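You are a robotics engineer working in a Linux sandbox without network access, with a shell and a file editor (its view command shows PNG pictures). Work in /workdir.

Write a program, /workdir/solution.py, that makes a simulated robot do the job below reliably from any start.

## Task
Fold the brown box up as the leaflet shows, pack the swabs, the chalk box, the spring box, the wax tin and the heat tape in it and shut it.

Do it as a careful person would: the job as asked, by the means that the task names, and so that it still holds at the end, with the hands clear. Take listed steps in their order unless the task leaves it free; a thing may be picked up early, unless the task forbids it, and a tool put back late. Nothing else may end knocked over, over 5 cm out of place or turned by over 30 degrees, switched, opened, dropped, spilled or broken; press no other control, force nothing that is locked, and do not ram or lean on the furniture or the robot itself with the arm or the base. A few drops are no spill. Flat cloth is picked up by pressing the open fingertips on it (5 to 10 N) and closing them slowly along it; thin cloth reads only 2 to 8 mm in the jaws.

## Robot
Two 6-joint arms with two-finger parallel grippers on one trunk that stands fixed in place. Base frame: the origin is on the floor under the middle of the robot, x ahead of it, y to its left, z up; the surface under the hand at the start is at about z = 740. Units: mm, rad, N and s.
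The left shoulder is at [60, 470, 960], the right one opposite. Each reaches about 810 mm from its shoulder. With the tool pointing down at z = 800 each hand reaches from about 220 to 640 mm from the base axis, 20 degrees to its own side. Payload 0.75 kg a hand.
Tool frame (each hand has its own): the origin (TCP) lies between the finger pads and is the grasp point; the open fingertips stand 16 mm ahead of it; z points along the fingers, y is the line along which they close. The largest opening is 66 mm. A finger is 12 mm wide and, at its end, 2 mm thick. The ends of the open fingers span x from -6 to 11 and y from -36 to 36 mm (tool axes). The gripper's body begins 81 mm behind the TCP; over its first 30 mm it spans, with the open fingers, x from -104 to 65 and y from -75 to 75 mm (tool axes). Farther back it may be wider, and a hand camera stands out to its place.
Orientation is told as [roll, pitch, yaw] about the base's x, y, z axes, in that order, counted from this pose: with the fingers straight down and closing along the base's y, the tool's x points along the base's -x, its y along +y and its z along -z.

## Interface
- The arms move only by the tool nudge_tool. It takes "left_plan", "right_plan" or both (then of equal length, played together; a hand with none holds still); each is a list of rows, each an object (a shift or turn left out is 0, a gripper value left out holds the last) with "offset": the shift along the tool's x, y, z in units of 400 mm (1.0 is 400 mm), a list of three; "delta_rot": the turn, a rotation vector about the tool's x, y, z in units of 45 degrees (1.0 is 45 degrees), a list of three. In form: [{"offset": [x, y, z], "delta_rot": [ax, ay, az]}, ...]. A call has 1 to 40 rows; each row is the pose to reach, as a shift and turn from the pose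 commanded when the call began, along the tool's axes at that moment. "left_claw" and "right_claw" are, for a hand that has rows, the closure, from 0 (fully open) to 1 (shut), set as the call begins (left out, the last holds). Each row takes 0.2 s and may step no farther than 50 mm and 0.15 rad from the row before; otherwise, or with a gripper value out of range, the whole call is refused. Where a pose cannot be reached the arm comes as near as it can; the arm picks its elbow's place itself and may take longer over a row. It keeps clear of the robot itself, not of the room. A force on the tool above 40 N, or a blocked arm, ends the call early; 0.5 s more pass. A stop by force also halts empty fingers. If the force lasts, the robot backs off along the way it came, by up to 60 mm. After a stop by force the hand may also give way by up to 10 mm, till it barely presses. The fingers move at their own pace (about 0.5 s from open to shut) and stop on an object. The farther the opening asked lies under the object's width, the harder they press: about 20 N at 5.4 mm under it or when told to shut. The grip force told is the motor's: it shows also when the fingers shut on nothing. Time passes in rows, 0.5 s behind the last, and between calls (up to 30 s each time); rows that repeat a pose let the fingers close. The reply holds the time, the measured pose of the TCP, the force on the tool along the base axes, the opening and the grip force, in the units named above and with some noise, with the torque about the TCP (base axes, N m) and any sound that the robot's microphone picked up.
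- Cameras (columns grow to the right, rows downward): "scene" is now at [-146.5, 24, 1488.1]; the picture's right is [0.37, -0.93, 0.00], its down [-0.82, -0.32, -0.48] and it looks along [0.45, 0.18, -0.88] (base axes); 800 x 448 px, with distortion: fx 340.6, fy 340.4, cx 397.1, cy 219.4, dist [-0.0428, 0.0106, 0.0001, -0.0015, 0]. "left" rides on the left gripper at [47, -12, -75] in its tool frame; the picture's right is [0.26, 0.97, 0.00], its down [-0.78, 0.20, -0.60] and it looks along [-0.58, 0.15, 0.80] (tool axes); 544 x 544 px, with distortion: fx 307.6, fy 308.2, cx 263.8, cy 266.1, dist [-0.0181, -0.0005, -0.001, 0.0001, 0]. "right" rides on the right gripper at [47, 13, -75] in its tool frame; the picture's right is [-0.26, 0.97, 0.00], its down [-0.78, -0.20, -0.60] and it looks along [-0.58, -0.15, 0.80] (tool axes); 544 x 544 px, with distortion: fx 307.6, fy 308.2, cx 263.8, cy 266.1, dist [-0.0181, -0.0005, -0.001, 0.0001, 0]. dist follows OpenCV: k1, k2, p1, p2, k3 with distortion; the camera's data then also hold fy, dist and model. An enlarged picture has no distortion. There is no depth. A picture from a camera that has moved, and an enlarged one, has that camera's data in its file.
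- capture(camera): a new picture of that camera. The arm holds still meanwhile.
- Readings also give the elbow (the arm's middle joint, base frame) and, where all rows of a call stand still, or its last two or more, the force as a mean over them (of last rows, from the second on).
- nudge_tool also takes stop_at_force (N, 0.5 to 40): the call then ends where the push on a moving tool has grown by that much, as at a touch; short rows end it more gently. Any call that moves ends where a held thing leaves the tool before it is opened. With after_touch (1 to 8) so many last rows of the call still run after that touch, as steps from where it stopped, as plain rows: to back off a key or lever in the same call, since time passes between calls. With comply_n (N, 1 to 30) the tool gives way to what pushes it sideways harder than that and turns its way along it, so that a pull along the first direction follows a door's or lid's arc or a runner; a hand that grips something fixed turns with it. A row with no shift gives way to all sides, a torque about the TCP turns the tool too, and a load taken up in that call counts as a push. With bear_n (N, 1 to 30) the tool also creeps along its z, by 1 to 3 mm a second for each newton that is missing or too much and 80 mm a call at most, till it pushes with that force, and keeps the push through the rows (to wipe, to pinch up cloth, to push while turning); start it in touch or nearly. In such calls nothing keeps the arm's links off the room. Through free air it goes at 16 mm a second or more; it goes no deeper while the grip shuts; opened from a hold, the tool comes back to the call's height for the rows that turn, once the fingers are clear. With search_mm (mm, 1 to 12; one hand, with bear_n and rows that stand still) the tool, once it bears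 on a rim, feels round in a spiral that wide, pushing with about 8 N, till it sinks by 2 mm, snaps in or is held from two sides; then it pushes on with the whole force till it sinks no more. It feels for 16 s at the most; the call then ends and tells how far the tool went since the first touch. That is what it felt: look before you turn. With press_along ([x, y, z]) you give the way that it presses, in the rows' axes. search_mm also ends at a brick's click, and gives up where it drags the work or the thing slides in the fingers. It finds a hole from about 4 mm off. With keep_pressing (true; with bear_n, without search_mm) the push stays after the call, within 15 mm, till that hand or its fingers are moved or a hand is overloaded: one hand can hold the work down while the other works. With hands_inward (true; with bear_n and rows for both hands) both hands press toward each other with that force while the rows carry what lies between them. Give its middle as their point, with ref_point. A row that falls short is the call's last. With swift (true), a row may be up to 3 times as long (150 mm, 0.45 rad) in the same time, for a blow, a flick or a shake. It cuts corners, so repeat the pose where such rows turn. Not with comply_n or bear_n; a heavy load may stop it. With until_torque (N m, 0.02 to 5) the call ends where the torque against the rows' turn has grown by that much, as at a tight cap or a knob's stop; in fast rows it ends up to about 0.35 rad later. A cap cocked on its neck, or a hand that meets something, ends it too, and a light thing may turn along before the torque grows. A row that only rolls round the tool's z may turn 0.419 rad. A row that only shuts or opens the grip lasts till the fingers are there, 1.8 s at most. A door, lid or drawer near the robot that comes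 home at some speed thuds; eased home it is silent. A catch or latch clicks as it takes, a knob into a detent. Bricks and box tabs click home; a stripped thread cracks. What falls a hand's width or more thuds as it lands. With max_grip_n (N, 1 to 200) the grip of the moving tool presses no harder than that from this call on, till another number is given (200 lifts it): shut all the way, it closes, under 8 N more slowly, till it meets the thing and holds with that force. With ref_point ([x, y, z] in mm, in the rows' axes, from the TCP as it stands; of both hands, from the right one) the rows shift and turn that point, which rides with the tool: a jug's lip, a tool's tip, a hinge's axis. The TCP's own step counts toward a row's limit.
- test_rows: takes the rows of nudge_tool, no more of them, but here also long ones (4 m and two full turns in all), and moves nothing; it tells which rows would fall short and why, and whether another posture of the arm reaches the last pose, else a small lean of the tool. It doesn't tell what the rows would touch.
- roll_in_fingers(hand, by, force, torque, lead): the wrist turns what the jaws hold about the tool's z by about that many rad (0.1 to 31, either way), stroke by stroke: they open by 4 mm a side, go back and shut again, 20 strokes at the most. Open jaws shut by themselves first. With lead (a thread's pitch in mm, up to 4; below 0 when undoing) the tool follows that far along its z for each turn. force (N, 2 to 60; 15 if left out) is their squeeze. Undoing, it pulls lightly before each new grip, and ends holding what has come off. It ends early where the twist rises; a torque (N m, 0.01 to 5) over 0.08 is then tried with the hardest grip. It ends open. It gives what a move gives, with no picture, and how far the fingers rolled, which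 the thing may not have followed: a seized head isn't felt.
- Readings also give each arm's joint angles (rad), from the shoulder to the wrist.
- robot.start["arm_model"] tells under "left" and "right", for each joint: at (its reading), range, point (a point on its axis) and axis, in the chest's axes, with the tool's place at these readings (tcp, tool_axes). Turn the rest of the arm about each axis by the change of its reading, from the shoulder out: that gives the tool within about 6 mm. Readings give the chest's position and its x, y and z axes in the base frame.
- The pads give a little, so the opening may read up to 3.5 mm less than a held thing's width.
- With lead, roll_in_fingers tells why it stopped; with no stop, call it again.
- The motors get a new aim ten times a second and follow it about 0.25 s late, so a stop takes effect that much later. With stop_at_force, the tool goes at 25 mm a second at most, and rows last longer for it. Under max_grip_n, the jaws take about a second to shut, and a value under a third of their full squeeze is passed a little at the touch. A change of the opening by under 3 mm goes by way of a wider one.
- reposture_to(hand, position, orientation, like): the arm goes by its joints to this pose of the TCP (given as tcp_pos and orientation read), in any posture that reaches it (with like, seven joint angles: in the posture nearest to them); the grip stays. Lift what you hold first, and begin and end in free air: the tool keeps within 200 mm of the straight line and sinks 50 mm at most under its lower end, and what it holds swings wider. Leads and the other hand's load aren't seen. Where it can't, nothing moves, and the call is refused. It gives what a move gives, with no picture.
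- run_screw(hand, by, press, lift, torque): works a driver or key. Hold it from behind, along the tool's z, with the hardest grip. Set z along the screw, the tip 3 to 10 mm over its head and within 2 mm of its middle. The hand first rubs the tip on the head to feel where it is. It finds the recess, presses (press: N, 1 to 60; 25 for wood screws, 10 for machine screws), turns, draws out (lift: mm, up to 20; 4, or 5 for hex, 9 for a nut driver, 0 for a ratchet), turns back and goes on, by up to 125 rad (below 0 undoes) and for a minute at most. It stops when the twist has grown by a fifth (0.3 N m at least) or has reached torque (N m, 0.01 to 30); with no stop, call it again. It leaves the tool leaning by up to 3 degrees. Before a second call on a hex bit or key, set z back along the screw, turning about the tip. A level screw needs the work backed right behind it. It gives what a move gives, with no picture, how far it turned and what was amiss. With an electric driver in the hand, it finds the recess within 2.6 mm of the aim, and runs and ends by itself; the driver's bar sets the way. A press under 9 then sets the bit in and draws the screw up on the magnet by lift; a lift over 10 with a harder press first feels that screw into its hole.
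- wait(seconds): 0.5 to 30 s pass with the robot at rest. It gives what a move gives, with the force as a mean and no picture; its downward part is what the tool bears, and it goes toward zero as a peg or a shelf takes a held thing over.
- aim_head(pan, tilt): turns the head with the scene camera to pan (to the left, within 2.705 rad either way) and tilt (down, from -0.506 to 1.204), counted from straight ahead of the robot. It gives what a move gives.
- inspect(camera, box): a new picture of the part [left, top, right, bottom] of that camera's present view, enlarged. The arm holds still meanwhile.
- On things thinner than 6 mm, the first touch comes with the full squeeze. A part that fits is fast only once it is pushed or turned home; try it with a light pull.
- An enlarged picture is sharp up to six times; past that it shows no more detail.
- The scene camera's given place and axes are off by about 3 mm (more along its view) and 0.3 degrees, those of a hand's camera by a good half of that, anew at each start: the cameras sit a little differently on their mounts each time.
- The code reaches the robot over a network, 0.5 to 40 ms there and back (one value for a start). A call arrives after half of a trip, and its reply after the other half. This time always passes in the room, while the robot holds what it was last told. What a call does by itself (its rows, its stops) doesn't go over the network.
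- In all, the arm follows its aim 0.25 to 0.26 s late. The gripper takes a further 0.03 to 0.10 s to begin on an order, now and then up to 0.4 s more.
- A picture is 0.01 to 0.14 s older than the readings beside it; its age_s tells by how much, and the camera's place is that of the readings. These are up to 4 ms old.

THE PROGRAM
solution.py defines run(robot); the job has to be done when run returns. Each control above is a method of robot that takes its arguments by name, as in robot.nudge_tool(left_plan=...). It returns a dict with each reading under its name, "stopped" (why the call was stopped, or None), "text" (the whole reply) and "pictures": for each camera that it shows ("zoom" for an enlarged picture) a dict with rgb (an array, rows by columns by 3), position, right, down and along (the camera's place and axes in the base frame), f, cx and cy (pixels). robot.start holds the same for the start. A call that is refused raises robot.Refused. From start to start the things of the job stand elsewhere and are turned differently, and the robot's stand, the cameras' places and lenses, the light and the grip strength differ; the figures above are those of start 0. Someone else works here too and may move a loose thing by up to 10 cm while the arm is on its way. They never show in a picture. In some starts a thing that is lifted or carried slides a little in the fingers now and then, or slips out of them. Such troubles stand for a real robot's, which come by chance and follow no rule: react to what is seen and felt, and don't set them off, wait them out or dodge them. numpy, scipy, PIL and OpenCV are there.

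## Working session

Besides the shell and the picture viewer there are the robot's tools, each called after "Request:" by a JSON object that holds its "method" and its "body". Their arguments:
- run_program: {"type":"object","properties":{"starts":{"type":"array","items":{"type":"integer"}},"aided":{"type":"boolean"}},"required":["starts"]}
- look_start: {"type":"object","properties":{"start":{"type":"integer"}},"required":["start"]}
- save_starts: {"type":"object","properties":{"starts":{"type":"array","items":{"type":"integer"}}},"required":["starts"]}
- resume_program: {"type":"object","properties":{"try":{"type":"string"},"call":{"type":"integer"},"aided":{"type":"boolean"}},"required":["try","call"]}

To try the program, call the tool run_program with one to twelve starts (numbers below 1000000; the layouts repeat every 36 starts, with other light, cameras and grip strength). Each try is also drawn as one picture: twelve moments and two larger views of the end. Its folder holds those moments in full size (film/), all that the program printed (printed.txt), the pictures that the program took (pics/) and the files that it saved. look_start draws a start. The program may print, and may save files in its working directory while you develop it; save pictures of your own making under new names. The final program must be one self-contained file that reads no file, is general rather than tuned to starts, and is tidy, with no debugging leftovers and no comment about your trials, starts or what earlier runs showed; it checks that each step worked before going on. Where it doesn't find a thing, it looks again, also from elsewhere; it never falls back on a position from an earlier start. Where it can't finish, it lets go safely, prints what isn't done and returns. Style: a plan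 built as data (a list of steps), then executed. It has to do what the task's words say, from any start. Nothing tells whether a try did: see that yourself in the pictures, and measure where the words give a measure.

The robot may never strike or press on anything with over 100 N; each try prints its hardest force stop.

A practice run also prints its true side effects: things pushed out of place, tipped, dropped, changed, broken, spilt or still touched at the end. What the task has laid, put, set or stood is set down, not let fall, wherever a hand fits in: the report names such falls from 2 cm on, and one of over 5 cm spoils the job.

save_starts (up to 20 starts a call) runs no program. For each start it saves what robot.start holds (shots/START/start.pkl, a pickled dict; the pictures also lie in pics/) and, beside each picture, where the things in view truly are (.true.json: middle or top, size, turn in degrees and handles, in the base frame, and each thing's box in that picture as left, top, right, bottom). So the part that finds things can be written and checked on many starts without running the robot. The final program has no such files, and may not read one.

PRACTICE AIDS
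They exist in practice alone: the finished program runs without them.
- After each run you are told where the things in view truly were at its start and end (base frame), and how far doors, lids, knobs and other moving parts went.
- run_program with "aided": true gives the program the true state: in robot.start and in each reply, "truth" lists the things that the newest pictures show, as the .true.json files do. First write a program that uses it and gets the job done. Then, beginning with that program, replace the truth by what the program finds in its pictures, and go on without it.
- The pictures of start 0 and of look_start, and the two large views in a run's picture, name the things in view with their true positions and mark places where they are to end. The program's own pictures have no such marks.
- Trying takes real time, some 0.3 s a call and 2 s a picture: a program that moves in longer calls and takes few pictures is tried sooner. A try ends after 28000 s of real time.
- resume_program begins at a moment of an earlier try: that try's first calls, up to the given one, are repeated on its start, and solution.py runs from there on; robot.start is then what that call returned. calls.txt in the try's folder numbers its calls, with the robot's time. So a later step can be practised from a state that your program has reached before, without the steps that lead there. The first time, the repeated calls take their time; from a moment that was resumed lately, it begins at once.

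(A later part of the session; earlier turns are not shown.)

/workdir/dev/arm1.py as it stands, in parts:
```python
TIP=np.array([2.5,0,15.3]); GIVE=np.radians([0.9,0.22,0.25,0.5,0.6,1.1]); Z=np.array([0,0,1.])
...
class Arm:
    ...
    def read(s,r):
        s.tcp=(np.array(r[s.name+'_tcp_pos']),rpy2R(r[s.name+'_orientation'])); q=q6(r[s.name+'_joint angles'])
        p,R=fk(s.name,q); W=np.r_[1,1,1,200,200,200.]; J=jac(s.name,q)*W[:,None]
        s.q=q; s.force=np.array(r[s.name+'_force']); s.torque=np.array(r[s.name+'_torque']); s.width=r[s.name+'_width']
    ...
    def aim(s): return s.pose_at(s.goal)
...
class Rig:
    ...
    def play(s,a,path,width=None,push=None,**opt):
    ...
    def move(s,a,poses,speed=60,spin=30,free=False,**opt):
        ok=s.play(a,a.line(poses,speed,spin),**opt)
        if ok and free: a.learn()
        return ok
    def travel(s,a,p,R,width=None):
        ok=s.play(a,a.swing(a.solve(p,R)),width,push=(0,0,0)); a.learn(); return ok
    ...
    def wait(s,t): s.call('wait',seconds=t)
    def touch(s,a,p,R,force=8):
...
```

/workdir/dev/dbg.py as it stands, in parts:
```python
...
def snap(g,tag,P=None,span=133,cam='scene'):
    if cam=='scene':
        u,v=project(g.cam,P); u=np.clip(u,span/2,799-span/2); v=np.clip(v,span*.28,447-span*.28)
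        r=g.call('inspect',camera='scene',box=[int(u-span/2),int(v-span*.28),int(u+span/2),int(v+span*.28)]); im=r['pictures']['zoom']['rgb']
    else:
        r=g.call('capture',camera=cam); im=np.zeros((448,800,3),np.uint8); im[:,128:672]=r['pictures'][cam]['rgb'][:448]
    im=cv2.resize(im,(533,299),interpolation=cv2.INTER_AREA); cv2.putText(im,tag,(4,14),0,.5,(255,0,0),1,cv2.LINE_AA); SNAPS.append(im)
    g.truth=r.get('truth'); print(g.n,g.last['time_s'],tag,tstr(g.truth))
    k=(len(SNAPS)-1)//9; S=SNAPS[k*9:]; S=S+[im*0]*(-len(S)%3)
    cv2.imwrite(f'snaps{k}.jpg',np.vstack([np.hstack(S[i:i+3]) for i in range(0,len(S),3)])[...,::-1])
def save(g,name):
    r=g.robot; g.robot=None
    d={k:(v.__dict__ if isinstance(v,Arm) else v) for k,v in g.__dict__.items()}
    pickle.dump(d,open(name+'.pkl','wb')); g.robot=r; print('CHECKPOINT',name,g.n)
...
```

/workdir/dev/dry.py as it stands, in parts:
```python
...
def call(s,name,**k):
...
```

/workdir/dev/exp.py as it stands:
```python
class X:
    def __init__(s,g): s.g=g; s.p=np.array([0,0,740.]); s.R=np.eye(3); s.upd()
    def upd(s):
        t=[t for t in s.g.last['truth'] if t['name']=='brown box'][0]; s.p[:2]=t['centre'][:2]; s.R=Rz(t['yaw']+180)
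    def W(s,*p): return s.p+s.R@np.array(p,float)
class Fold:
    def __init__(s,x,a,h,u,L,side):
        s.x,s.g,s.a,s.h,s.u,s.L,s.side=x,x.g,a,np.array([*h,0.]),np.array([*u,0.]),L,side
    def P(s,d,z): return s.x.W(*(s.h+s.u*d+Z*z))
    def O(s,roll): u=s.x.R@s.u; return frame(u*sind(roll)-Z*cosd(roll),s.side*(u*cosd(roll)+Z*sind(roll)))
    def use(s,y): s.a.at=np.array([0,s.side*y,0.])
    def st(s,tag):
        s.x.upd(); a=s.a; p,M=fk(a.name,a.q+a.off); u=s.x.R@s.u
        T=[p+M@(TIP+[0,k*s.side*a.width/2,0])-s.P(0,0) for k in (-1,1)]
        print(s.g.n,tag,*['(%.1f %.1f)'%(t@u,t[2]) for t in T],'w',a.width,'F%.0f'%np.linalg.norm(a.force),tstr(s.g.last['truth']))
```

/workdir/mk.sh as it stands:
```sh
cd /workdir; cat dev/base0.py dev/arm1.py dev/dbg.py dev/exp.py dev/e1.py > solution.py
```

```bash
cd /workdir; for r in 019 020 021 022 023 024 025; do echo == $r; head -c 2600 runs/${r}_start23/printed.txt | cut -c1-130; done
```

```text
== 019
35 166 [-52.8 164.1   7.2] [-3.6  7.9  1.9]
36 28.7 y166 box [451.0, -249.0, 741.0] -168.0 t0 IW=0.6 WT=0.8 FW=2.2 
37 162 [-54.  158.6  10.4] [-4.   6.6  0.7]
38 29.7 y162 box [451.0, -251.0, 741.0] -168.0 t0 IW=0.8 WT=1.1 FW=0.7 
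39 158 [-53.  154.9  13.9] [-3.1  6.2  3.4]
40 30.8 y158 box [451.0, -251.0, 741.0] -168.0 t0 IW=0.8 WT=1.1 FW=0.7 
41 154 [-53.3 149.2  22.7] [-0.5 -0.1 -7.4]
42 31.9 y154 box [451.0, -251.0, 741.0] -168.0 t0 IW=0.8 WT=1.1 FW=0.7 
43 148 [-52.9 142.6  29.3] [-5.8 10.1  5.2]
44 33.1 y148 box [451.0, -251.0, 741.0] -168.0 t0 IW=0.8 WT=1.1 FW=0.7 
45 140 [-53.2 134.9  32.4] [-5.6 10.3  6. ]
46 34.4 y140 box [451.0, -251.0, 741.0] -168.0 t0 IW=0.8 WT=1.1 FW=0.7 
47 130 [-53.5 125.9  32.8] [-6.  10.6  5.5]
48 35.8 y130 box [451.0, -251.0, 741.0] -168.0 t0 IW=0.8 WT=1.1 FW=0.7 
49 120 [-53.3 115.8  32.3] [-6.  11.3  5.9]
50 37.1 y120 box [451.0, -251.0, 741.0] -168.0 t0 WT=1.1 IW=0.8 FW=0.7 
51 110 [-53.3 105.1  33.7] [-6.3 10.5  5.3]
52 38.5 y110 box [451.0, -251.0, 741.0] -168.0 t0 WT=1.1 FW=0.7 IW=0.8 
CHECKPOINT c 52
== 020
19 -20 [-53.7 211.2   0.2] [-2.  3. 12.] [  1.  -27.9   3.5] [-11. -10.  17.]
20 19.7 y-20 box [439.0, -214.0, 741.0] -172.0 t0 
21 -15 [-53.7 211.2   0.2] [-2.  3. 12.] [  2.9 -26.1   3.4] [-10. -11.  17.]
22 20.6 y-15 box [440.0, -212.0, 741.0] -172.0 t0 
23 -11 [-53.7 211.2   0.2] [-2.  4. 11.] [  4.1 -24.    3.6] [ -8. -10.  17.]
24 21.5 y-11 box [441.0, -210.0, 741.0] -172.0 t0 
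25 -7 [-53.8 211.2   0.2] [-2.  4. 11.] [  5.  -21.5   3.3] [ -9. -10.  16.]
26 22.5 y-7 box [442.0, -207.0, 741.0] -172.0 t0 
27 -3 [-53.8 211.2   0.2] [-4.  3. 12.] [  5.4 -20.4   3.5] [ -9. -12.  16.]
28 23.4 y-3 box [442.0, -207.0, 741.0] -172.0 t0 
29 1 [-53.8 211.2   0.2] [-2.  4. 12.] [  6.6 -20.1   3.9] [-10. -14.  20.]
30 24.3 y1 box [443.0, -206.0, 741.0] -172.0 t0 
31 5 [-53.8 211.2   0.2] [-3.  4. 12.] [  7.5 -19.6   3.7] [-10. -15.  18.]
32 25.3 y5 box [444.0, -206.0, 741.0] -172.0 t0 
33 10 [-53.8 211.2   0.2] [-2.  3. 12.] [ 10.  -16.9   3.2] [-10. -16.  18.]
34 26.2 y10 box [446.0, -205.0, 741.0] -171.0 t0 
35 15 [-53.9 211.1   0.3] [-2.  5. 12.] [ 11.4 -15.9   3.4] [ -8. -17.  19.]
36 27.2 y15 box [447.0, -204.0, 741.0] -170.0 t0 
CHECKPOINT c 36
== 021
37 2 [-54.3 212.2   0.7] [ -0.   4. -10.] [ 12.3 -14.    4.3] [ -7. -15.  18.]
38 28.1 th2 box [448.0, -203.0, 741.0] -170.0 t0 
39 5 [-54.2 211.1   7.1] [  8.  -4. -12.] [ 12.3 -14.    4.3] [ -6. -15.  18.]
40 29.0 th5 box [448.0, -203.0, 741.0] -170.0 t0 IW=0.8 WT=1.1 FW=2.4 
41 10 [-54.  210.9  14.1] [  6.  -3. -12.] [ 11.9 -14.1   3.3] [ -5. -14.  18.]
42 30.2 th10 box [448.0, -203.0, 741.0] -170.0 t0 IW=2.7 WT=3.1 FW=4.6 
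43 15 [-54.5 209.   22.6] [-1.  5. -9.] [ 12.  -13.1   3.6] [ -4. -13.  18.]
44 31.3 th15 box [448.0, -202.0, 741.0] -170.0 t0 IW=4.6 WT=5.2 FW=7.2 
45 20 [-54.5 207.   30.8] [-3.  6. -8.] [ 12.  -13.1   3.6] [ -3. -13.  17.]
46 32.5 th20 box [448.0, -202.0, 741.0] -170.0 t0 IW=6.3 WT=7.0 FW=10.4 
47 30 [-56.5 196.1  51.1] [ 1. -1. -8.] [ 9.7 -6.   3.1] [-1. -8. 17.]
48 34.1 th30 box [445.0, -195.0, 741.0] -169.0 t0 IW=0.5 
49 40 [-55.9 185.6  64.4] [ 1.  0. -8.] [ 9.7 -4.   3.5] [-1. -9. 17.]
50 35.6 th40 box [444.0, -193.0, 741.0] -169.0 t0 IW=0.5 
51 50 [-56.1 173.9  76. ] [ 1. -1. -8.] [ 9.5 -3.7  3.5] [-1. -7. 16.]
52 37.2 th50 box [444.0, -193.0, 741.0] -169.0 t0 IW=0.5 
53 60 [-56.1 161.3  83.9] [-6.  8.  4.] [ 9.1 -2.9  3.5] [-1. -8. 17.]
54 38.7 th60 box [443.0, -193.0, 741.0] -169.0 t0 IW=0.5 
CHECKPOINT c 54
== 022
[[ 0.    1.    0.  ]
 [ 0.74  0.   -0.67]
 [-0.67  0.   -0.74]]
23 5.3974409150721385 [-24.7 206.6   3.2] [-3.  5.  8.]
CHECKPOINT a 23
24 edge [-23.3 201.4   3.7] [-6. 10. 10.]
25 edge [-22.8 199.2   3.6] [-7. 10. 10.]
26 push [-23.3 198.4   3.2] [-8. 13. 12.]
27 25.2 push box [438.0, -215.0, 741.0] -172.0 t0 
28 lift [-27.8 191.9  26. ] [-8.  8.  4.]
29 27.0 lift box [438.0, -215.0, 741.0] -172.0 t0 
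30 under [-28.3 190.   26.6] [-12.   9.   4.]
31 28.3 under box [438.0, -215.0, 741.0] -172.0 t0 
CHECKPOINT b 31
32 on [ 38.3 163.4  24. ] [ 9. -9. -7.]
33 29.9 on box [438.0, -215.0, 741.0] -172.0 t0 
34 on [ 38.4 137.7  21.8] [ 5. -5. -2.]
35 31.9 on box [438.0, -215.0, 741.0] -172.0 t0 
CHECKPOINT c 35
== 023
14 outer [ 94.9 -20.5   7.8] [158.  -20.5   0.3] 63.6 [18.  9.  7.]
19 inner [ 93.9 -19.5   2.8] [157.9 -19.4   3. ] 64.0 [-2. -1. 18.]
20 -2.097934061667928 [ 93.4 -19.5   2.6] [157.3 -19.4   0.2] 64.0 [-10.  -4.  18.]
21 -1.63749115355101 [ 93.8 -19.1   3.4] [157.7 -19.1   1.6] 64.0 [15.  8.  7.]
22 -2.462984398587909 [ 93.7 -19.3   3.1] [157.3 -19.2   0.7] 63.6 [-4. -2. 15.]
CHECKPOINT a 22
23 shut [ 97.3 -19.4   2.6] [153.8 -19.3   0.1] 56.6 [-8. -3. 16.]
24 25.4 shut box [440.0, -215.0, 741.0] -172.0 t0 
25 2 [ 97.2 -19.9   2.9] [153.4 -19.9   4.7] 56.2 [15.  8.  8.]
26 26.3 r2 box [440.0, -215.0, 741.0] -172.0 t0 LS=5.4 
27 8 [ 97.2 -19.5   3.5] [152.9 -19.5  11.1] 56.2 [12.  7.  9.]
28 27.3 r8 box [440.0, -215.0, 741.0] -172.0 t0 LS=12.4 
29 16 [104.4 -18.4   4.8] [138.2 -18.2  14.2] 35.1 [-4. -0. 17.]
30 29.2 r16 box [446.0, -213.0, 742.0] -172.0 t0 
31 25 [112.8 -19.1   4.8] [119.6 -19.1   7.8] 7.4 [3. 2. 3.]
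32 31.0 r25 box [452.0, -211.0, 741.0] -172.0 t0 
33 35 [113.8 -21.    5.8] [113.8 -21.    5.8] 0.0 [ 9.  6. -3.]
34 32.1 r35 box [451.0, -212.0, 741.0] -172.0 t0 
35 45 [107.5 -23.1   5.1] [107.5 -23.1   5.1] 0.0 [ 6.  2. -4.]
36 33.2 r45 box [448.0, -214.0, 741.0] -172.0 t0 
CHECKPOINT b 36
== 024
23 shut [ 97.8 -19.1   3.7] [155.  -19.1   1.3] 57.3 [-8. -3. 20.] [-0.13  0.    0.04] box [441.0, -214.0, 741.0] -172.0 t0 
24 14 [102.1 -19.8   3.7] [145.  -19.6  14.3] 44.1 [ 4.  1. 15.] [-0.07  0.15  0.09] box [440.0, -215.0, 741.0] -172.0 t0 LS=3.6 
25 28 [105.4 -19.8   4.2] [124.6 -19.7  13.8] 21.4 [ 4.  4. 12.] [-0.3   0.36 -0.11] box [443.0, -214.0, 741.0] -172.0 t0 LS=3.6 
26 42 [107.8 -20.6   4.7] [107.8 -20.6   4.7] 0.0 [ 7.  5. -2.] [-0.19 -0.17 -0.19] box [447.0, -214.0, 741.0] -172.0 t0 LS=3.6 
27 24.1 r42 box [447.0, -214.0, 741.0] -172.0 t0 LS=3.6 
CHECKPOINT b 27
28  [ 94.5 -21.    4.8] [141.9 -20.4  47.2] 63.6 [-0. -2. 13.] [-0.14 -0.02  0.09] box [434.0, -218.0, 741.0] -172.0 t0 LS=3.6 
29  [ 94.4 -21.    4.8] [141.8 -20.5  47.1] 63.6 [-0. -3. 14.] [-0.18  0.09  0.12] box [434.0, -218.0, 741.0] -172.0 t0 LS=3.6 
30  [ 94.2 -21.    4.6] [142.  -20.5  47.3] 64.0 [-1. -3. 14.] [-0.17  0.13  0.11] box [434.0, -218.0, 741.0] -172.0 t0 LS=3.6 
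31  [ 94.1 -21.    4.6] [141.9 -20.6  47.2] 64.0 [-1. -2. 14.] [-0.13  0.13  0.09] box [434.0, -218.0, 741.0] -172.0 t0 LS=3.6 
== 025
36 in [ 94.2 -21.2   2.6] [157.8 -21.5   0.2] [-7. -4. 18.] [445.0, -215.0, 741.0] -172.0 t0 LS=3.6 
37 shut [ 96.4 -21.1   2.6] [153.  -21.3   0.2] [ 8.  4. 19.] [447.0, -214.0, 741.0] -172.0 t0 LS=3.6 
38 14 [ 94.9 -20.7   3.9] [148.4 -21.1  16.8] [13.  7.  9.] [445.0, -215.0, 741.0] -172.0 t0 LS=22.7 
39 28 [ 96.5 -22.4   5. ] [135.4 -22.3  24.9] [ 6.  4. 10.] [440.0, -217.0, 741.0] -172.0 t0 LS=13.9 
40 40 [ 99.9 -23.7   6.1] [109.5 -23.6  13.5] [2. 1. 1.] [442.0, -217.0, 741.0] -172.0 t0 LS=13.9 
CHECKPOINT b 40
41  [ 89.3 -24.3   5.4] [138.6 -23.7  46.1] [-1. -3. 11.] [433.0, -222.0, 741.0] -171.0 t0 LS=13.9 
42  [ 89.2 -24.3   5.3] [138.5 -23.7  46. ] [-1. -1. 12.] [433.0, -222.0, 741.0] -171.0 t0 LS=13.9 
43  [ 89.2 -24.3   5.3] [138.5 -23.7  46. ] [-1. -2. 12.] [433.0, -222.0, 741.0] -171.0 t0 LS=13.9 
44  [ 89.2 -24.3   5.3] [138.5 -23.7  46. ] [-1. -2. 12.] [433.0, -222.0, 741.0] -171.0 t0 LS=13.9 
CHECKPOINT c 44
```

```bash
cd /workdir; cat > dev/e1.py <<'E'
def peel(f,grip,pin):
    g,a,L=f.g,f.a,f.L
    f.use(0); g.move(a,[(f.P(L+5-33,25),f.O(-2.6))],width=66,free=True,max_grip_n=200)
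    g.touch(a,f.P(L+5-33,1.5),f.O(-2.6),pin); f.st('land')
    g.play(a,[a.goal],L+6,max_grip_n=grip); f.st('close')
    f.use(-a.width/2-1); p=a.aim[0]; w=a.width
    for r in (5,12,20,30,40):
        g.move(a,[(p,f.O(r))],spin=20); f.st('roll%d'%r)
        if a.width<L+6.5: break
    else: g.wait(3); f.st('held')
    f.use(-34); g.move(a,[(p+Z*6,f.O(r)),(p+Z*30,f.O(0))],width=66,push=(0,0,0),max_grip_n=200); f.st('rel')
def run(robot):
    g=Rig(robot); L,R=g.L,g.R
    R.off=np.radians([0.48,0.36,-0.54,-2.34,1.69,-1.74])
    g.call('aim_head',pan=-0.5,tilt=0.9); g.cam=g.call('capture',camera='scene')['pictures']['scene']; g.wait(.5)
    x=X(g)
    for f,grip,pin in zip((Fold(x,R,(-103,-250),(-1,0),39,1),Fold(x,R,(103,-250),(1,0),39,-1),Fold(x,R,(-106.5,0),(-1,0),48,1),Fold(x,R,(106.5,0),(1,0),48,-1)),(200,13,200,13),(18,18,18,18)):
        f.use(0); g.travel(R,f.P(f.L-30,60),f.O(0)); peel(f,grip,pin); f.use(0); g.move(R,[(f.P(f.L-30,60),f.O(0))])
    save(g,'a')
E
sed -i "s/s.p\[:2\]=t\['centre'\]\[:2\];/s.p[:2]=np.array(t['centre'][:2])-[3.7,0.5];/" dev/exp.py; sh mk.sh; python3 dev/dry.py 23
```

```text
dry ok
```

Request:
{"method": "run_program", "body": {"starts": [23], "aided": true}}

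```text
start 23: the program ran to its end; ended at 83 s after 44 calls; force stops 1, the hardest at 40 N; side effects: none; picture: runs/033_start23/film.png
truly, at the start (base frame, mm): brown box middle [437.0, -215.0, 741.0], turned -172.0 degrees; swabs middle [480.0, 182.0, 750.0], turned 115.0 degrees; brown box inside top [438.0, -217.0, 743.0], turned -172.0 degrees; chalk box middle [384.0, 276.0, 749.0], turned -116.0 degrees; spring box middle [562.0, 44.0, 750.0], turned -142.0 degrees; wax tin middle [440.0, 73.0, 750.0], turned 112.0 degrees; heat tape middle [288.0, 33.0, 749.0], turned 78.0 degrees; brown box right front ear middle [290.0, -113.0, 741.0], turned to -0.0 degrees (shut 90.0, open 0.0); brown box front wall middle [420.0, -96.0, 741.0], turned to -0.0 degrees (shut 90.0, open 0.0); brown box wall top middle [416.0, -69.0, 741.0], turned to -0.0 degrees (shut 90.0, open 0.0); brown box right side middle [308.0, -234.0, 741.0], turned to 0.0 degrees (shut 90.0, open 0.0); brown box inner wall middle [412.0, -42.0, 741.0], turned to 0.0 degrees (shut 90.0, open 0.0); brown box left front ear middle [549.0, -75.0, 741.0], turned to -0.0 degrees (shut 90.0, open 0.0); brown box right back ear middle [326.0, -353.0, 741.0], turned to 0.0 degrees (shut 90.0, open 0.0); brown box back wall middle [455.0, -335.0, 741.0], turned to -0.0 degrees (shut 90.0, open 0.0); brown box left side middle [567.0, -196.0, 741.0], turned to 0.0 degrees (shut 90.0, open 0.0)
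truly, at the end (base frame, mm): brown box middle [424.0, -218.0, 741.0], turned -173.0 degrees; swabs middle [480.0, 182.0, 750.0], turned 115.0 degrees; brown box inside top [425.0, -219.0, 743.0], turned -173.0 degrees; chalk box middle [384.0, 276.0, 749.0], turned -116.0 degrees; spring box middle [562.0, 44.0, 750.0], turned -142.0 degrees; wax tin middle [440.0, 73.0, 750.0], turned 112.0 degrees; heat tape middle [288.0, 33.0, 749.0], turned 78.0 degrees; brown box left side middle [554.0, -201.0, 742.0], turned to 0.1 degrees (shut 90.0, open 0.0); brown box left front ear middle [538.0, -79.0, 742.0], turned to 0.2 degrees (shut 90.0, open 0.0); brown box left back ear middle [569.0, -320.0, 742.0], turned to 0.3 degrees (shut 90.0, open 0.0); brown box front wall middle [409.0, -98.0, 742.0], turned to 0.1 degrees (shut 90.0, open 0.0); brown box back wall middle [440.0, -338.0, 742.0], turned to 0.0 degrees (shut 90.0, open 0.0); brown box wall top middle [405.0, -71.0, 742.0], turned to 0.0 degrees (shut 90.0, open 0.0); brown box inner wall middle [402.0, -44.0, 742.0], turned to 0.0 degrees (shut 90.0, open 0.0); box leaflet middle [793.0, -173.0, 873.0], turned -89.0 degrees; brown box left lid wing middle [575.0, -440.0, 742.0], turned to 0.7 degrees (shut 90.0, open 0.0)
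truly, parts that move: brown box right front ear turns from 90 (shut) to 0 (open) degrees: -0 at the start, -0 to 0.3 on the way, 0.3 at the end; brown box front wall turns from 90 (shut) to 0 (open) degrees: -0 at the start, -0 to 0.3 on the way, 0.1 at the end; brown box wall top turns from 90 (shut) to 0 (open) degrees: -0 at the start, -0 to -0 on the way, 0 at the end; brown box right side turns from 90 (shut) to 0 (open) degrees: 0 at the start, 0 to 18.2 on the way, 5.6 at the end; brown box inner wall turns from 90 (shut) to 0 (open) degrees: 0 at the start, 0 to 0 on the way, 0 at the end; brown box left front ear turns from 90 (shut) to 0 (open) degrees: -0 at the start, -0 to 0.2 on the way, 0.2 at the end; brown box right back ear turns from 90 (shut) to 0 (open) degrees: 0 at the start, 0 to 0.2 on the way, 0.2 at the end; brown box back wall turns from 90 (shut) to 0 (open) degrees: -0 at the start, -0.4 to 0.1 on the way, 0 at the end
8 land (-23.1 3.6) (42.3 0.1) w 65.5 F18 B437,-215,741,8 t0 
9 close (-15.7 2.9) (36.8 0.6) w 52.6 F23 B436,-216,742,8 t0 
10 roll5 (-13.3 2.6) (36.8 7.3) w 50.3 F23 B436,-216,742,8 t0 RW=10.8 
11 roll12 (-12.7 2.7) (35.3 13.2) w 49.1 F22 B436,-216,742,8 t0 RW=19.7 
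12 roll20 (-11.6 2.7) (29.4 18.1) w 43.7 F18 B436,-216,742,8 t0 RW=8.4 
!! 13 stopped in row 2 (right hand): the force on the tool passed its limit at 40 N (the readings are from after the stop); the commanded pose is now the measured one []
13 rel (-12.4 3.2) (42.5 24.5) w 58.9 F3 B440,-216,742,8 t0 RW=8.5 
19 land (-20.4 2.0) (45.5 -0.5) w 65.9 F22 B440,-216,742,8 t0 RW=8.5 
20 close (-18.1 1.5) (40.8 -0.9) w 58.9 F23 B441,-216,742,8 t0 RW=8.5 
21 roll5 (-13.5 2.9) (31.6 6.4) w 45.2 F12 B437,-215,742,8 t0 RW=8.5 
22 rel (-7.2 32.6) (58.7 32.9) w 65.9 F14 B434,-215,742,7 t0 RW=8.5 
28 land (-13.9 3.7) (52.0 0.6) w 65.9 F29 B434,-215,742,7 t0 RW=8.5 
29 close (-12.4 3.1) (46.0 0.3) w 58.5 F31 B431,-215,741,7 t0 RW=8.5 
30 roll5 (-12.8 3.3) (45.1 8.1) w 58.1 F27 B431,-215,741,7 t0 RS=9.4 RW=8.5 
31 roll12 (-12.7 3.2) (43.8 15.2) w 57.7 F25 B431,-215,741,7 t0 RS=18.2 RW=8.5 
32 roll20 (-12.8 4.0) (36.7 21.6) w 52.6 F21 B430,-215,741,7 t0 RS=5.6 RW=8.5 
33 rel (-14.9 34.4) (51.0 34.0) w 65.9 F12 B431,-215,741,7 t0 RS=5.6 RW=8.5 
39 land (-11.7 3.0) (52.9 -0.0) w 64.7 F27 B431,-215,741,7 t0 
40 close (-8.9 2.4) (48.8 -0.1) w 57.7 F28 B433,-215,741,7 t0 
41 roll5 (-6.8 4.1) (48.8 8.9) w 55.8 F19 B431,-215,741,7 t0 LS=8.9 
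42 roll12 (-7.9 3.6) (45.2 14.2) w 54.2 F12 B428,-217,741,7 t0 
43 rel (-0.7 33.1) (65.2 33.3) w 65.9 F19 B424,-218,741,7 t0 
CHECKPOINT a 44
```

```bash
cd /workdir; cat > dev/e1.py <<'E'
def peel(f,pin,hold):
    g,a,L=f.g,f.a,f.L
    f.use(0); g.move(a,[(f.P(L+5-33,25),f.O(-2.6))],width=66,free=True)
    g.touch(a,f.P(L+5-33,1.5),f.O(-2.6),pin); f.st('land')
    g.play(a,[a.goal],52); f.st('close')
    f.use(-a.width/2-1); p=a.aim[0]; w=a.width
    for r in (6,12,17,22,30,40):
        g.move(a,[(p,f.O(r))],spin=20,width=w-7); f.st('roll%d'%r)
        if a.width<w-5: break
        w=a.width
        if r==12 and hold: g.wait(hold); f.st('held')
    else: g.wait(3); f.st('held')
    g.move(a,[(p+Z*5,f.O(r))],push=(0,0,0)); f.use(0); g.move(a,[(f.P(L+5-33,45),f.O(0))],width=66); f.st('rel')
def run(robot):
    g=Rig(robot); L,R=g.L,g.R
    R.off=np.radians([0.48,0.36,-0.54,-2.34,1.69,-1.74])
    g.call('aim_head',pan=-0.5,tilt=0.9); g.cam=g.call('capture',camera='scene')['pictures']['scene']; g.wait(.5)
    x=X(g)
    for f,pin,hold in zip((Fold(x,R,(-103,-250),(-1,0),39,1),Fold(x,R,(103,-250),(1,0),39,-1),Fold(x,R,(-106.5,0),(-1,0),48,1),Fold(x,R,(106.5,0),(1,0),48,-1)),(16,16,16,16),(0,4,4,0)):
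        f.use(0); g.travel(R,f.P(f.L-30,60),f.O(0)); peel(f,pin,hold); peel(f,pin,0)
    save(g,'a')
E
sh mk.sh; python3 dev/dry.py 23
```

```text
dry ok
```

Request:
{"method": "run_program", "body": {"starts": [23], "aided": true}}

```text
start 23: the program ran to its end; ended at 133 s after 74 calls; force stops 0; side effects: none; picture: runs/034_start23/film.png
truly, at the start (base frame, mm): brown box middle [437.0, -215.0, 741.0], turned -172.0 degrees; swabs middle [480.0, 182.0, 750.0], turned 115.0 degrees; brown box inside top [438.0, -217.0, 743.0], turned -172.0 degrees; chalk box middle [384.0, 276.0, 749.0], turned -116.0 degrees; spring box middle [562.0, 44.0, 750.0], turned -142.0 degrees; wax tin middle [440.0, 73.0, 750.0], turned 112.0 degrees; heat tape middle [288.0, 33.0, 749.0], turned 78.0 degrees; brown box right front ear middle [290.0, -113.0, 741.0], turned to -0.0 degrees (shut 90.0, open 0.0); brown box front wall middle [420.0, -96.0, 741.0], turned to -0.0 degrees (shut 90.0, open 0.0); brown box wall top middle [416.0, -69.0, 741.0], turned to -0.0 degrees (shut 90.0, open 0.0); brown box right side middle [308.0, -234.0, 741.0], turned to 0.0 degrees (shut 90.0, open 0.0); brown box inner wall middle [412.0, -42.0, 741.0], turned to 0.0 degrees (shut 90.0, open 0.0); brown box left front ear middle [549.0, -75.0, 741.0], turned to -0.0 degrees (shut 90.0, open 0.0); brown box right back ear middle [326.0, -353.0, 741.0], turned to 0.0 degrees (shut 90.0, open 0.0); brown box back wall middle [455.0, -335.0, 741.0], turned to -0.0 degrees (shut 90.0, open 0.0); brown box left side middle [567.0, -196.0, 741.0], turned to 0.0 degrees (shut 90.0, open 0.0)
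truly, at the end (base frame, mm): brown box middle [423.0, -217.0, 741.0], turned -172.0 degrees; swabs middle [480.0, 182.0, 750.0], turned 115.0 degrees; brown box inside top [423.0, -218.0, 743.0], turned -172.0 degrees; chalk box middle [384.0, 276.0, 749.0], turned -116.0 degrees; spring box middle [562.0, 44.0, 750.0], turned -142.0 degrees; wax tin middle [440.0, 73.0, 750.0], turned 112.0 degrees; heat tape middle [288.0, 33.0, 749.0], turned 78.0 degrees; brown box left side middle [553.0, -199.0, 742.0], turned to 0.2 degrees (shut 90.0, open 0.0); brown box left front ear middle [536.0, -78.0, 742.0], turned to 0.6 degrees (shut 90.0, open 0.0); brown box left back ear middle [569.0, -318.0, 742.0], turned to 0.6 degrees (shut 90.0, open 0.0); brown box front wall middle [407.0, -97.0, 742.0], turned to 0.3 degrees (shut 90.0, open 0.0); brown box back wall middle [440.0, -336.0, 741.0], turned to 0.0 degrees (shut 90.0, open 0.0); brown box wall top middle [403.0, -70.0, 742.0], turned to -0.0 degrees (shut 90.0, open 0.0); brown box inner wall middle [399.0, -43.0, 742.0], turned to -0.1 degrees (shut 90.0, open 0.0); box leaflet middle [793.0, -173.0, 873.0], turned -89.0 degrees; brown box left lid wing middle [576.0, -437.0, 742.0], turned to 0.1 degrees (shut 90.0, open 0.0)
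truly, parts that move: brown box right front ear turns from 90 (shut) to 0 (open) degrees: -0 at the start, -0 to 0.5 on the way, 0.5 at the end; brown box front wall turns from 90 (shut) to 0 (open) degrees: -0 at the start, -0 to 1.1 on the way, 0.3 at the end; brown box wall top turns from 90 (shut) to 0 (open) degrees: -0 at the start, -0 to -0 on the way, -0 at the end; brown box right side turns from 90 (shut) to 0 (open) degrees: 0 at the start, -0.3 to 10.8 on the way, 0.3 at the end; brown box inner wall turns from 90 (shut) to 0 (open) degrees: 0 at the start, -0.1 to 0 on the way, -0.1 at the end; brown box left front ear turns from 90 (shut) to 0 (open) degrees: -0 at the start, -0 to 0.7 on the way, 0.6 at the end; brown box right back ear turns from 90 (shut) to 0 (open) degrees: 0 at the start, 0 to 0.6 on the way, 0.6 at the end; brown box back wall turns from 90 (shut) to 0 (open) degrees: -0 at the start, -0.7 to 0.2 on the way, 0 at the end
8 land (-20.9 2.8) (44.9 -0.3) w 65.9 F23 B438,-215,742,8 t0 
9 close (-19.2 3.1) (37.0 0.5) w 56.2 F23 B435,-216,742,8 t0 
10 roll6 (-14.5 2.7) (36.7 8.6) w 51.5 F24 B435,-216,742,8 t0 RW=12.8 
11 roll12 (-13.8 3.0) (34.6 13.5) w 49.5 F21 B435,-216,742,8 t0 RW=20.1 
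12 roll17 (-5.8 2.8) (33.4 15.7) w 41.3 F21 B437,-215,742,8 t0 RW=3.4 
14 rel (-18.7 47.6) (47.2 47.0) w 65.9 F10 B438,-215,742,9 t0 RW=3.4 
18 land (-22.8 3.2) (43.0 -0.0) w 65.9 F21 B438,-215,742,9 t0 RW=3.4 
19 close (-17.9 2.8) (39.3 0.1) w 57.3 F21 B438,-215,742,9 t0 RW=4.1 
20 roll6 (-13.4 3.0) (37.8 8.5) w 51.5 F21 B439,-215,742,9 t0 RW=16.9 
22 rel (-24.0 46.9) (41.5 46.1) w 65.5 F9 B439,-214,742,9 t0 RW=4.5 
27 land (-21.3 2.4) (43.0 -0.9) w 64.4 F26 B439,-214,742,9 t0 RW=4.5 
28 close (-15.8 1.6) (39.6 -0.9) w 55.4 F22 B440,-214,742,9 t0 RW=4.5 
29 roll6 (-11.9 3.1) (37.4 8.1) w 49.5 F17 B437,-214,742,9 t0 LW=12.0 RW=4.5 
31 rel (-18.4 46.1) (47.5 46.2) w 65.9 F15 B435,-214,742,9 t0 RW=4.5 
35 land (-21.0 1.9) (44.4 -0.8) w 65.5 F22 B435,-214,742,9 t0 RW=4.5 
36 close (-18.3 1.2) (38.3 -1.2) w 56.6 F21 B437,-214,742,9 t0 RW=4.5 
37 roll6 (-9.8 3.0) (39.1 8.0) w 49.1 F12 B434,-213,742,8 t0 RW=4.5 
39 rel (-19.1 49.8) (46.8 50.5) w 65.9 F7 B433,-213,742,8 t0 RW=4.5 
44 land (-12.7 4.0) (52.7 0.8) w 65.5 F24 B433,-213,741,8 t0 RW=4.5 
45 close (-9.8 4.0) (46.3 1.4) w 56.2 F23 B430,-213,741,8 t0 RW=4.5 
46 roll6 (-4.7 3.6) (46.1 9.2) w 51.1 F19 B432,-213,741,8 t0 RS=10.4 RW=4.5 
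48 rel (-14.2 48.0) (51.7 47.5) w 65.9 F12 B433,-212,742,8 t0 RW=4.5 
52 land (-12.4 3.7) (53.5 0.6) w 65.9 F21 B433,-212,741,8 t0 RW=4.5 
53 close (-10.6 3.4) (46.6 0.9) w 57.3 F21 B430,-213,741,8 t0 RW=4.5 
54 roll6 (-7.2 3.7) (44.8 9.4) w 52.3 F23 B431,-213,741,8 t0 RS=10.8 RW=4.5 
55 roll12 (-0.5 4.0) (43.4 13.6) w 44.9 F20 B434,-212,741,8 t0 RW=4.5 
57 rel (-15.7 47.7) (50.2 47.2) w 65.9 F11 B434,-212,741,8 t0 RW=4.5 
62 land (-10.3 2.4) (55.6 -0.1) w 65.9 F19 B434,-212,741,8 t0 
63 close (-7.6 2.5) (47.8 -0.0) w 55.4 F21 B435,-212,741,8 t0 
64 roll6 (0.5 3.8) (48.3 8.6) w 48.0 F17 B429,-214,741,8 t0 
66 rel (-11.2 45.5) (54.7 46.1) w 65.9 F18 B429,-214,741,8 t0 
70 land (-11.1 2.5) (54.4 -0.2) w 65.5 F21 B429,-214,741,8 t0 
71 close (-7.0 2.6) (48.4 0.2) w 55.4 F24 B430,-214,741,8 t0 LS=1.5 
72 roll6 (1.0 4.2) (48.7 9.2) w 48.0 F11 B424,-216,741,8 t0 
74 rel (-10.9 45.1) (55.0 45.4) w 65.9 F17 B423,-217,741,8 t0 
CHECKPOINT a 74
```

```bash
cd /workdir; python3 - <<'E'
s=open('dev/dbg.py').read()
s=s.replace("""    else:
        r=g.call('capture'""","""    elif P is not None:
        sg=1 if cam=='right' else -1
        v=(np.array(P,float)-[47,12.5*sg,-75])@np.array([[-.26*sg,.97,0],[-.78,-.2*sg,-.6],[-.58,-.15*sg,.8]]).T; u,v=v[:2]/v[2]*308+265
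        r=g.call('inspect',camera=cam,box=[int(u-span/2),int(v-span*.28),int(u+span/2),int(v+span*.28)]); im=r['pictures']['zoom']['rgb']
        h=int(im.shape[1]*.56); o=(im.shape[0]-h)//2; im=im[max(o,0):o+h]
    else:
        r=g.call('capture'""")
open('dev/dbg.py','w').write(s)
E
cat > dev/e1.py <<'E'
def peel(f,pin,wt):
    g,a,L=f.g,f.a,f.L
    f.use(0); g.move(a,[(f.P(L+5-33,25),f.O(-2.6))],width=66,free=True)
    g.touch(a,f.P(L+5-33,1.5),f.O(-2.6),pin); f.st('land')
    g.play(a,[a.goal],wt); f.st('close'); snap(g,'close',TIP+[0,f.side*28,0],110,'right')
    f.use(-a.width/2-1); p=a.aim[0]; w=a.width
    for r in (5,11,14,16,18,21,25,30,35,40):
        g.move(a,[(p,f.O(r))],spin=20); f.st('roll%d'%r);  snap(g,'r%d'%r,TIP+[0,f.side*28,0],110,'right')
        if a.width<wt-.5: break
    g.move(a,[(p+Z*5,f.O(r))],push=(0,0,0)); f.use(0); g.move(a,[(f.P(L+5-33,45),f.O(0))],width=66); f.st('rel')
def run(robot):
    g=Rig(robot); L,R=g.L,g.R
    R.off=np.radians([0.48,0.36,-0.54,-2.34,1.69,-1.74])
    g.call('aim_head',pan=-0.5,tilt=0.9); g.cam=g.call('capture',camera='scene')['pictures']['scene']; g.wait(.5)
    x=X(g)
    f=Fold(x,R,(-106.5,-85),(-1,0),48,1)
    f.use(0); g.travel(R,f.P(f.L-30,60),f.O(0)); peel(f,18,55)
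    save(g,'a')
E
sh mk.sh; python3 dev/dry.py 23
```

```text
dry ok
```

Request:
{"method": "run_program", "body": {"starts": [23], "aided": true}}

```text
start 23: the program ran to its end; ended at 27 s after 28 calls; force stops 0; side effects: none; picture: runs/035_start23/film.png
truly, at the start (base frame, mm): brown box middle [437.0, -215.0, 741.0], turned -172.0 degrees; swabs middle [480.0, 182.0, 750.0], turned 115.0 degrees; brown box inside top [438.0, -217.0, 743.0], turned -172.0 degrees; chalk box middle [384.0, 276.0, 749.0], turned -116.0 degrees; spring box middle [562.0, 44.0, 750.0], turned -142.0 degrees; wax tin middle [440.0, 73.0, 750.0], turned 112.0 degrees; heat tape middle [288.0, 33.0, 749.0], turned 78.0 degrees; brown box right front ear middle [290.0, -113.0, 741.0], turned to -0.0 degrees (shut 90.0, open 0.0); brown box front wall middle [420.0, -96.0, 741.0], turned to -0.0 degrees (shut 90.0, open 0.0); brown box wall top middle [416.0, -69.0, 741.0], turned to -0.0 degrees (shut 90.0, open 0.0); brown box right side middle [308.0, -234.0, 741.0], turned to 0.0 degrees (shut 90.0, open 0.0); brown box inner wall middle [412.0, -42.0, 741.0], turned to 0.0 degrees (shut 90.0, open 0.0); brown box left front ear middle [549.0, -75.0, 741.0], turned to -0.0 degrees (shut 90.0, open 0.0); brown box right back ear middle [326.0, -353.0, 741.0], turned to 0.0 degrees (shut 90.0, open 0.0); brown box back wall middle [455.0, -335.0, 741.0], turned to -0.0 degrees (shut 90.0, open 0.0); brown box left side middle [567.0, -196.0, 741.0], turned to 0.0 degrees (shut 90.0, open 0.0)
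truly, at the end (base frame, mm): brown box middle [434.0, -215.0, 741.0], turned -172.0 degrees; swabs middle [480.0, 182.0, 750.0], turned 115.0 degrees; brown box inside top [434.0, -217.0, 743.0], turned -172.0 degrees; chalk box middle [384.0, 276.0, 749.0], turned -116.0 degrees; spring box middle [562.0, 44.0, 750.0], turned -142.0 degrees; wax tin middle [440.0, 73.0, 750.0], turned 112.0 degrees; heat tape middle [288.0, 33.0, 749.0], turned 78.0 degrees; brown box right back ear middle [322.0, -354.0, 742.0], turned to 0.1 degrees (shut 90.0, open 0.0); brown box right side middle [305.0, -235.0, 742.0], turned to 1.0 degrees (shut 90.0, open 0.0); brown box back wall middle [452.0, -335.0, 742.0], turned to 0.1 degrees (shut 90.0, open 0.0); brown box right lid wing middle [350.0, -470.0, 742.0], turned to 0.0 degrees (shut 90.0, open 0.0); brown box right front ear middle [287.0, -114.0, 742.0], turned to -0.0 degrees (shut 90.0, open 0.0); brown box lid middle [469.0, -449.0, 742.0], turned to -0.1 degrees (shut 90.0, open 0.0); brown box front wall middle [416.0, -96.0, 742.0], turned to 0.0 degrees (shut 90.0, open 0.0); brown box wall top middle [412.0, -69.0, 742.0], turned to -0.0 degrees (shut 90.0, open 0.0); brown box left back ear middle [581.0, -315.0, 742.0], turned to 0.1 degrees (shut 90.0, open 0.0)
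truly, parts that move: brown box right front ear turns from 90 (shut) to 0 (open) degrees: -0 at the start, -0 to -0 on the way, -0 at the end; brown box front wall turns from 90 (shut) to 0 (open) degrees: -0 at the start, -0 to -0 on the way, 0 at the end; brown box wall top turns from 90 (shut) to 0 (open) degrees: -0 at the start, -0 to -0 on the way, -0 at the end; brown box right side turns from 90 (shut) to 0 (open) degrees: 0 at the start, 0 to 1 on the way, 1 at the end; brown box inner wall turns from 90 (shut) to 0 (open) degrees: 0 at the start, 0 to 0 on the way, 0 at the end; brown box left front ear turns from 90 (shut) to 0 (open) degrees: -0 at the start, -0 to -0 on the way, -0 at the end; brown box right back ear turns from 90 (shut) to 0 (open) degrees: 0 at the start, 0 to 0.1 on the way, 0.1 at the end; brown box back wall turns from 90 (shut) to 0 (open) degrees: -0 at the start, -0 to 0.1 on the way, 0.1 at the end
8 land (-13.6 4.0) (51.8 0.6) w 65.5 F19 B437,-215,741,8 t0 
9 close (-10.7 3.3) (45.9 0.6) w 56.6 F20 B434,-215,741,8 t0 
10 12.8 close B434,-215,741,8 t0 
11 roll5 (-10.4 3.5) (44.4 8.5) w 55.0 F20 B434,-215,741,8 t0 
12 14.3 r5 B434,-215,741,8 t0 
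13 roll11 (-10.9 3.7) (43.0 14.3) w 55.0 F18 B434,-215,741,8 t0 
14 15.8 r11 B434,-215,741,8 t0 
15 roll14 (-11.2 3.7) (41.7 17.1) w 54.6 F20 B434,-215,741,8 t0 
16 17.2 r14 B434,-215,741,8 t0 
17 roll16 (-11.2 3.7) (41.7 18.9) w 55.0 F16 B434,-215,741,8 t0 
18 18.5 r16 B434,-215,741,8 t0 
19 roll18 (-10.5 3.5) (41.8 20.3) w 55.0 F16 B434,-215,741,8 t0 
20 19.8 r18 B434,-215,741,8 t0 
21 roll21 (-10.9 3.5) (40.1 23.1) w 54.6 F19 B434,-215,741,8 t0 
22 21.2 r21 B434,-215,741,8 t0 
23 roll25 (-10.8 3.7) (38.7 26.6) w 54.6 F17 B434,-215,741,8 t0 
24 22.5 r25 B434,-215,741,8 t0 
25 roll30 (-11.7 4.0) (35.3 31.0) w 54.2 F18 B434,-215,741,8 t0 
26 23.9 r30 B434,-215,741,8 t0 
28 rel (-14.6 48.0) (51.3 47.4) w 65.9 F10 B434,-215,741,8 t0 
CHECKPOINT a 28
```

View /workdir/runs/035_start23/snaps0.jpg

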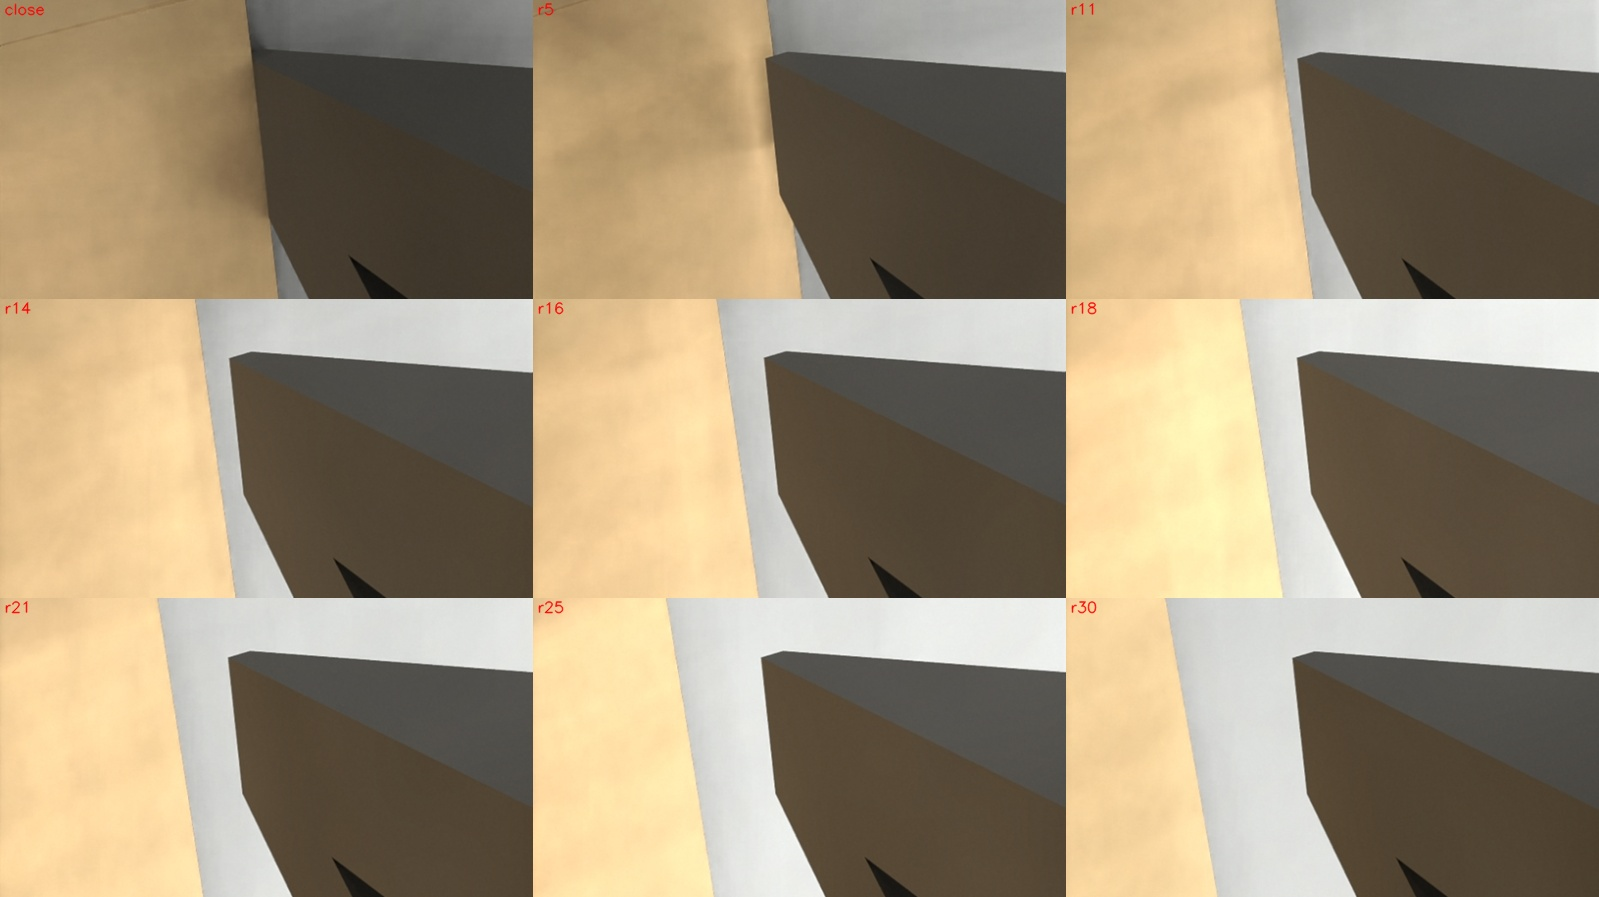

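```bash
cd /workdir; sed -i 's/g.play(a,\[a.goal\],wt);/g.play(a,[a.goal],wt,max_grip_n=15);/; s/peel(f,18,55)/peel(f,20,49)/; s/a.width<wt-.5/a.width<wt+1/' dev/e1.py; sh mk.sh; python3 dev/dry.py 23
```

```text
dry ok
```

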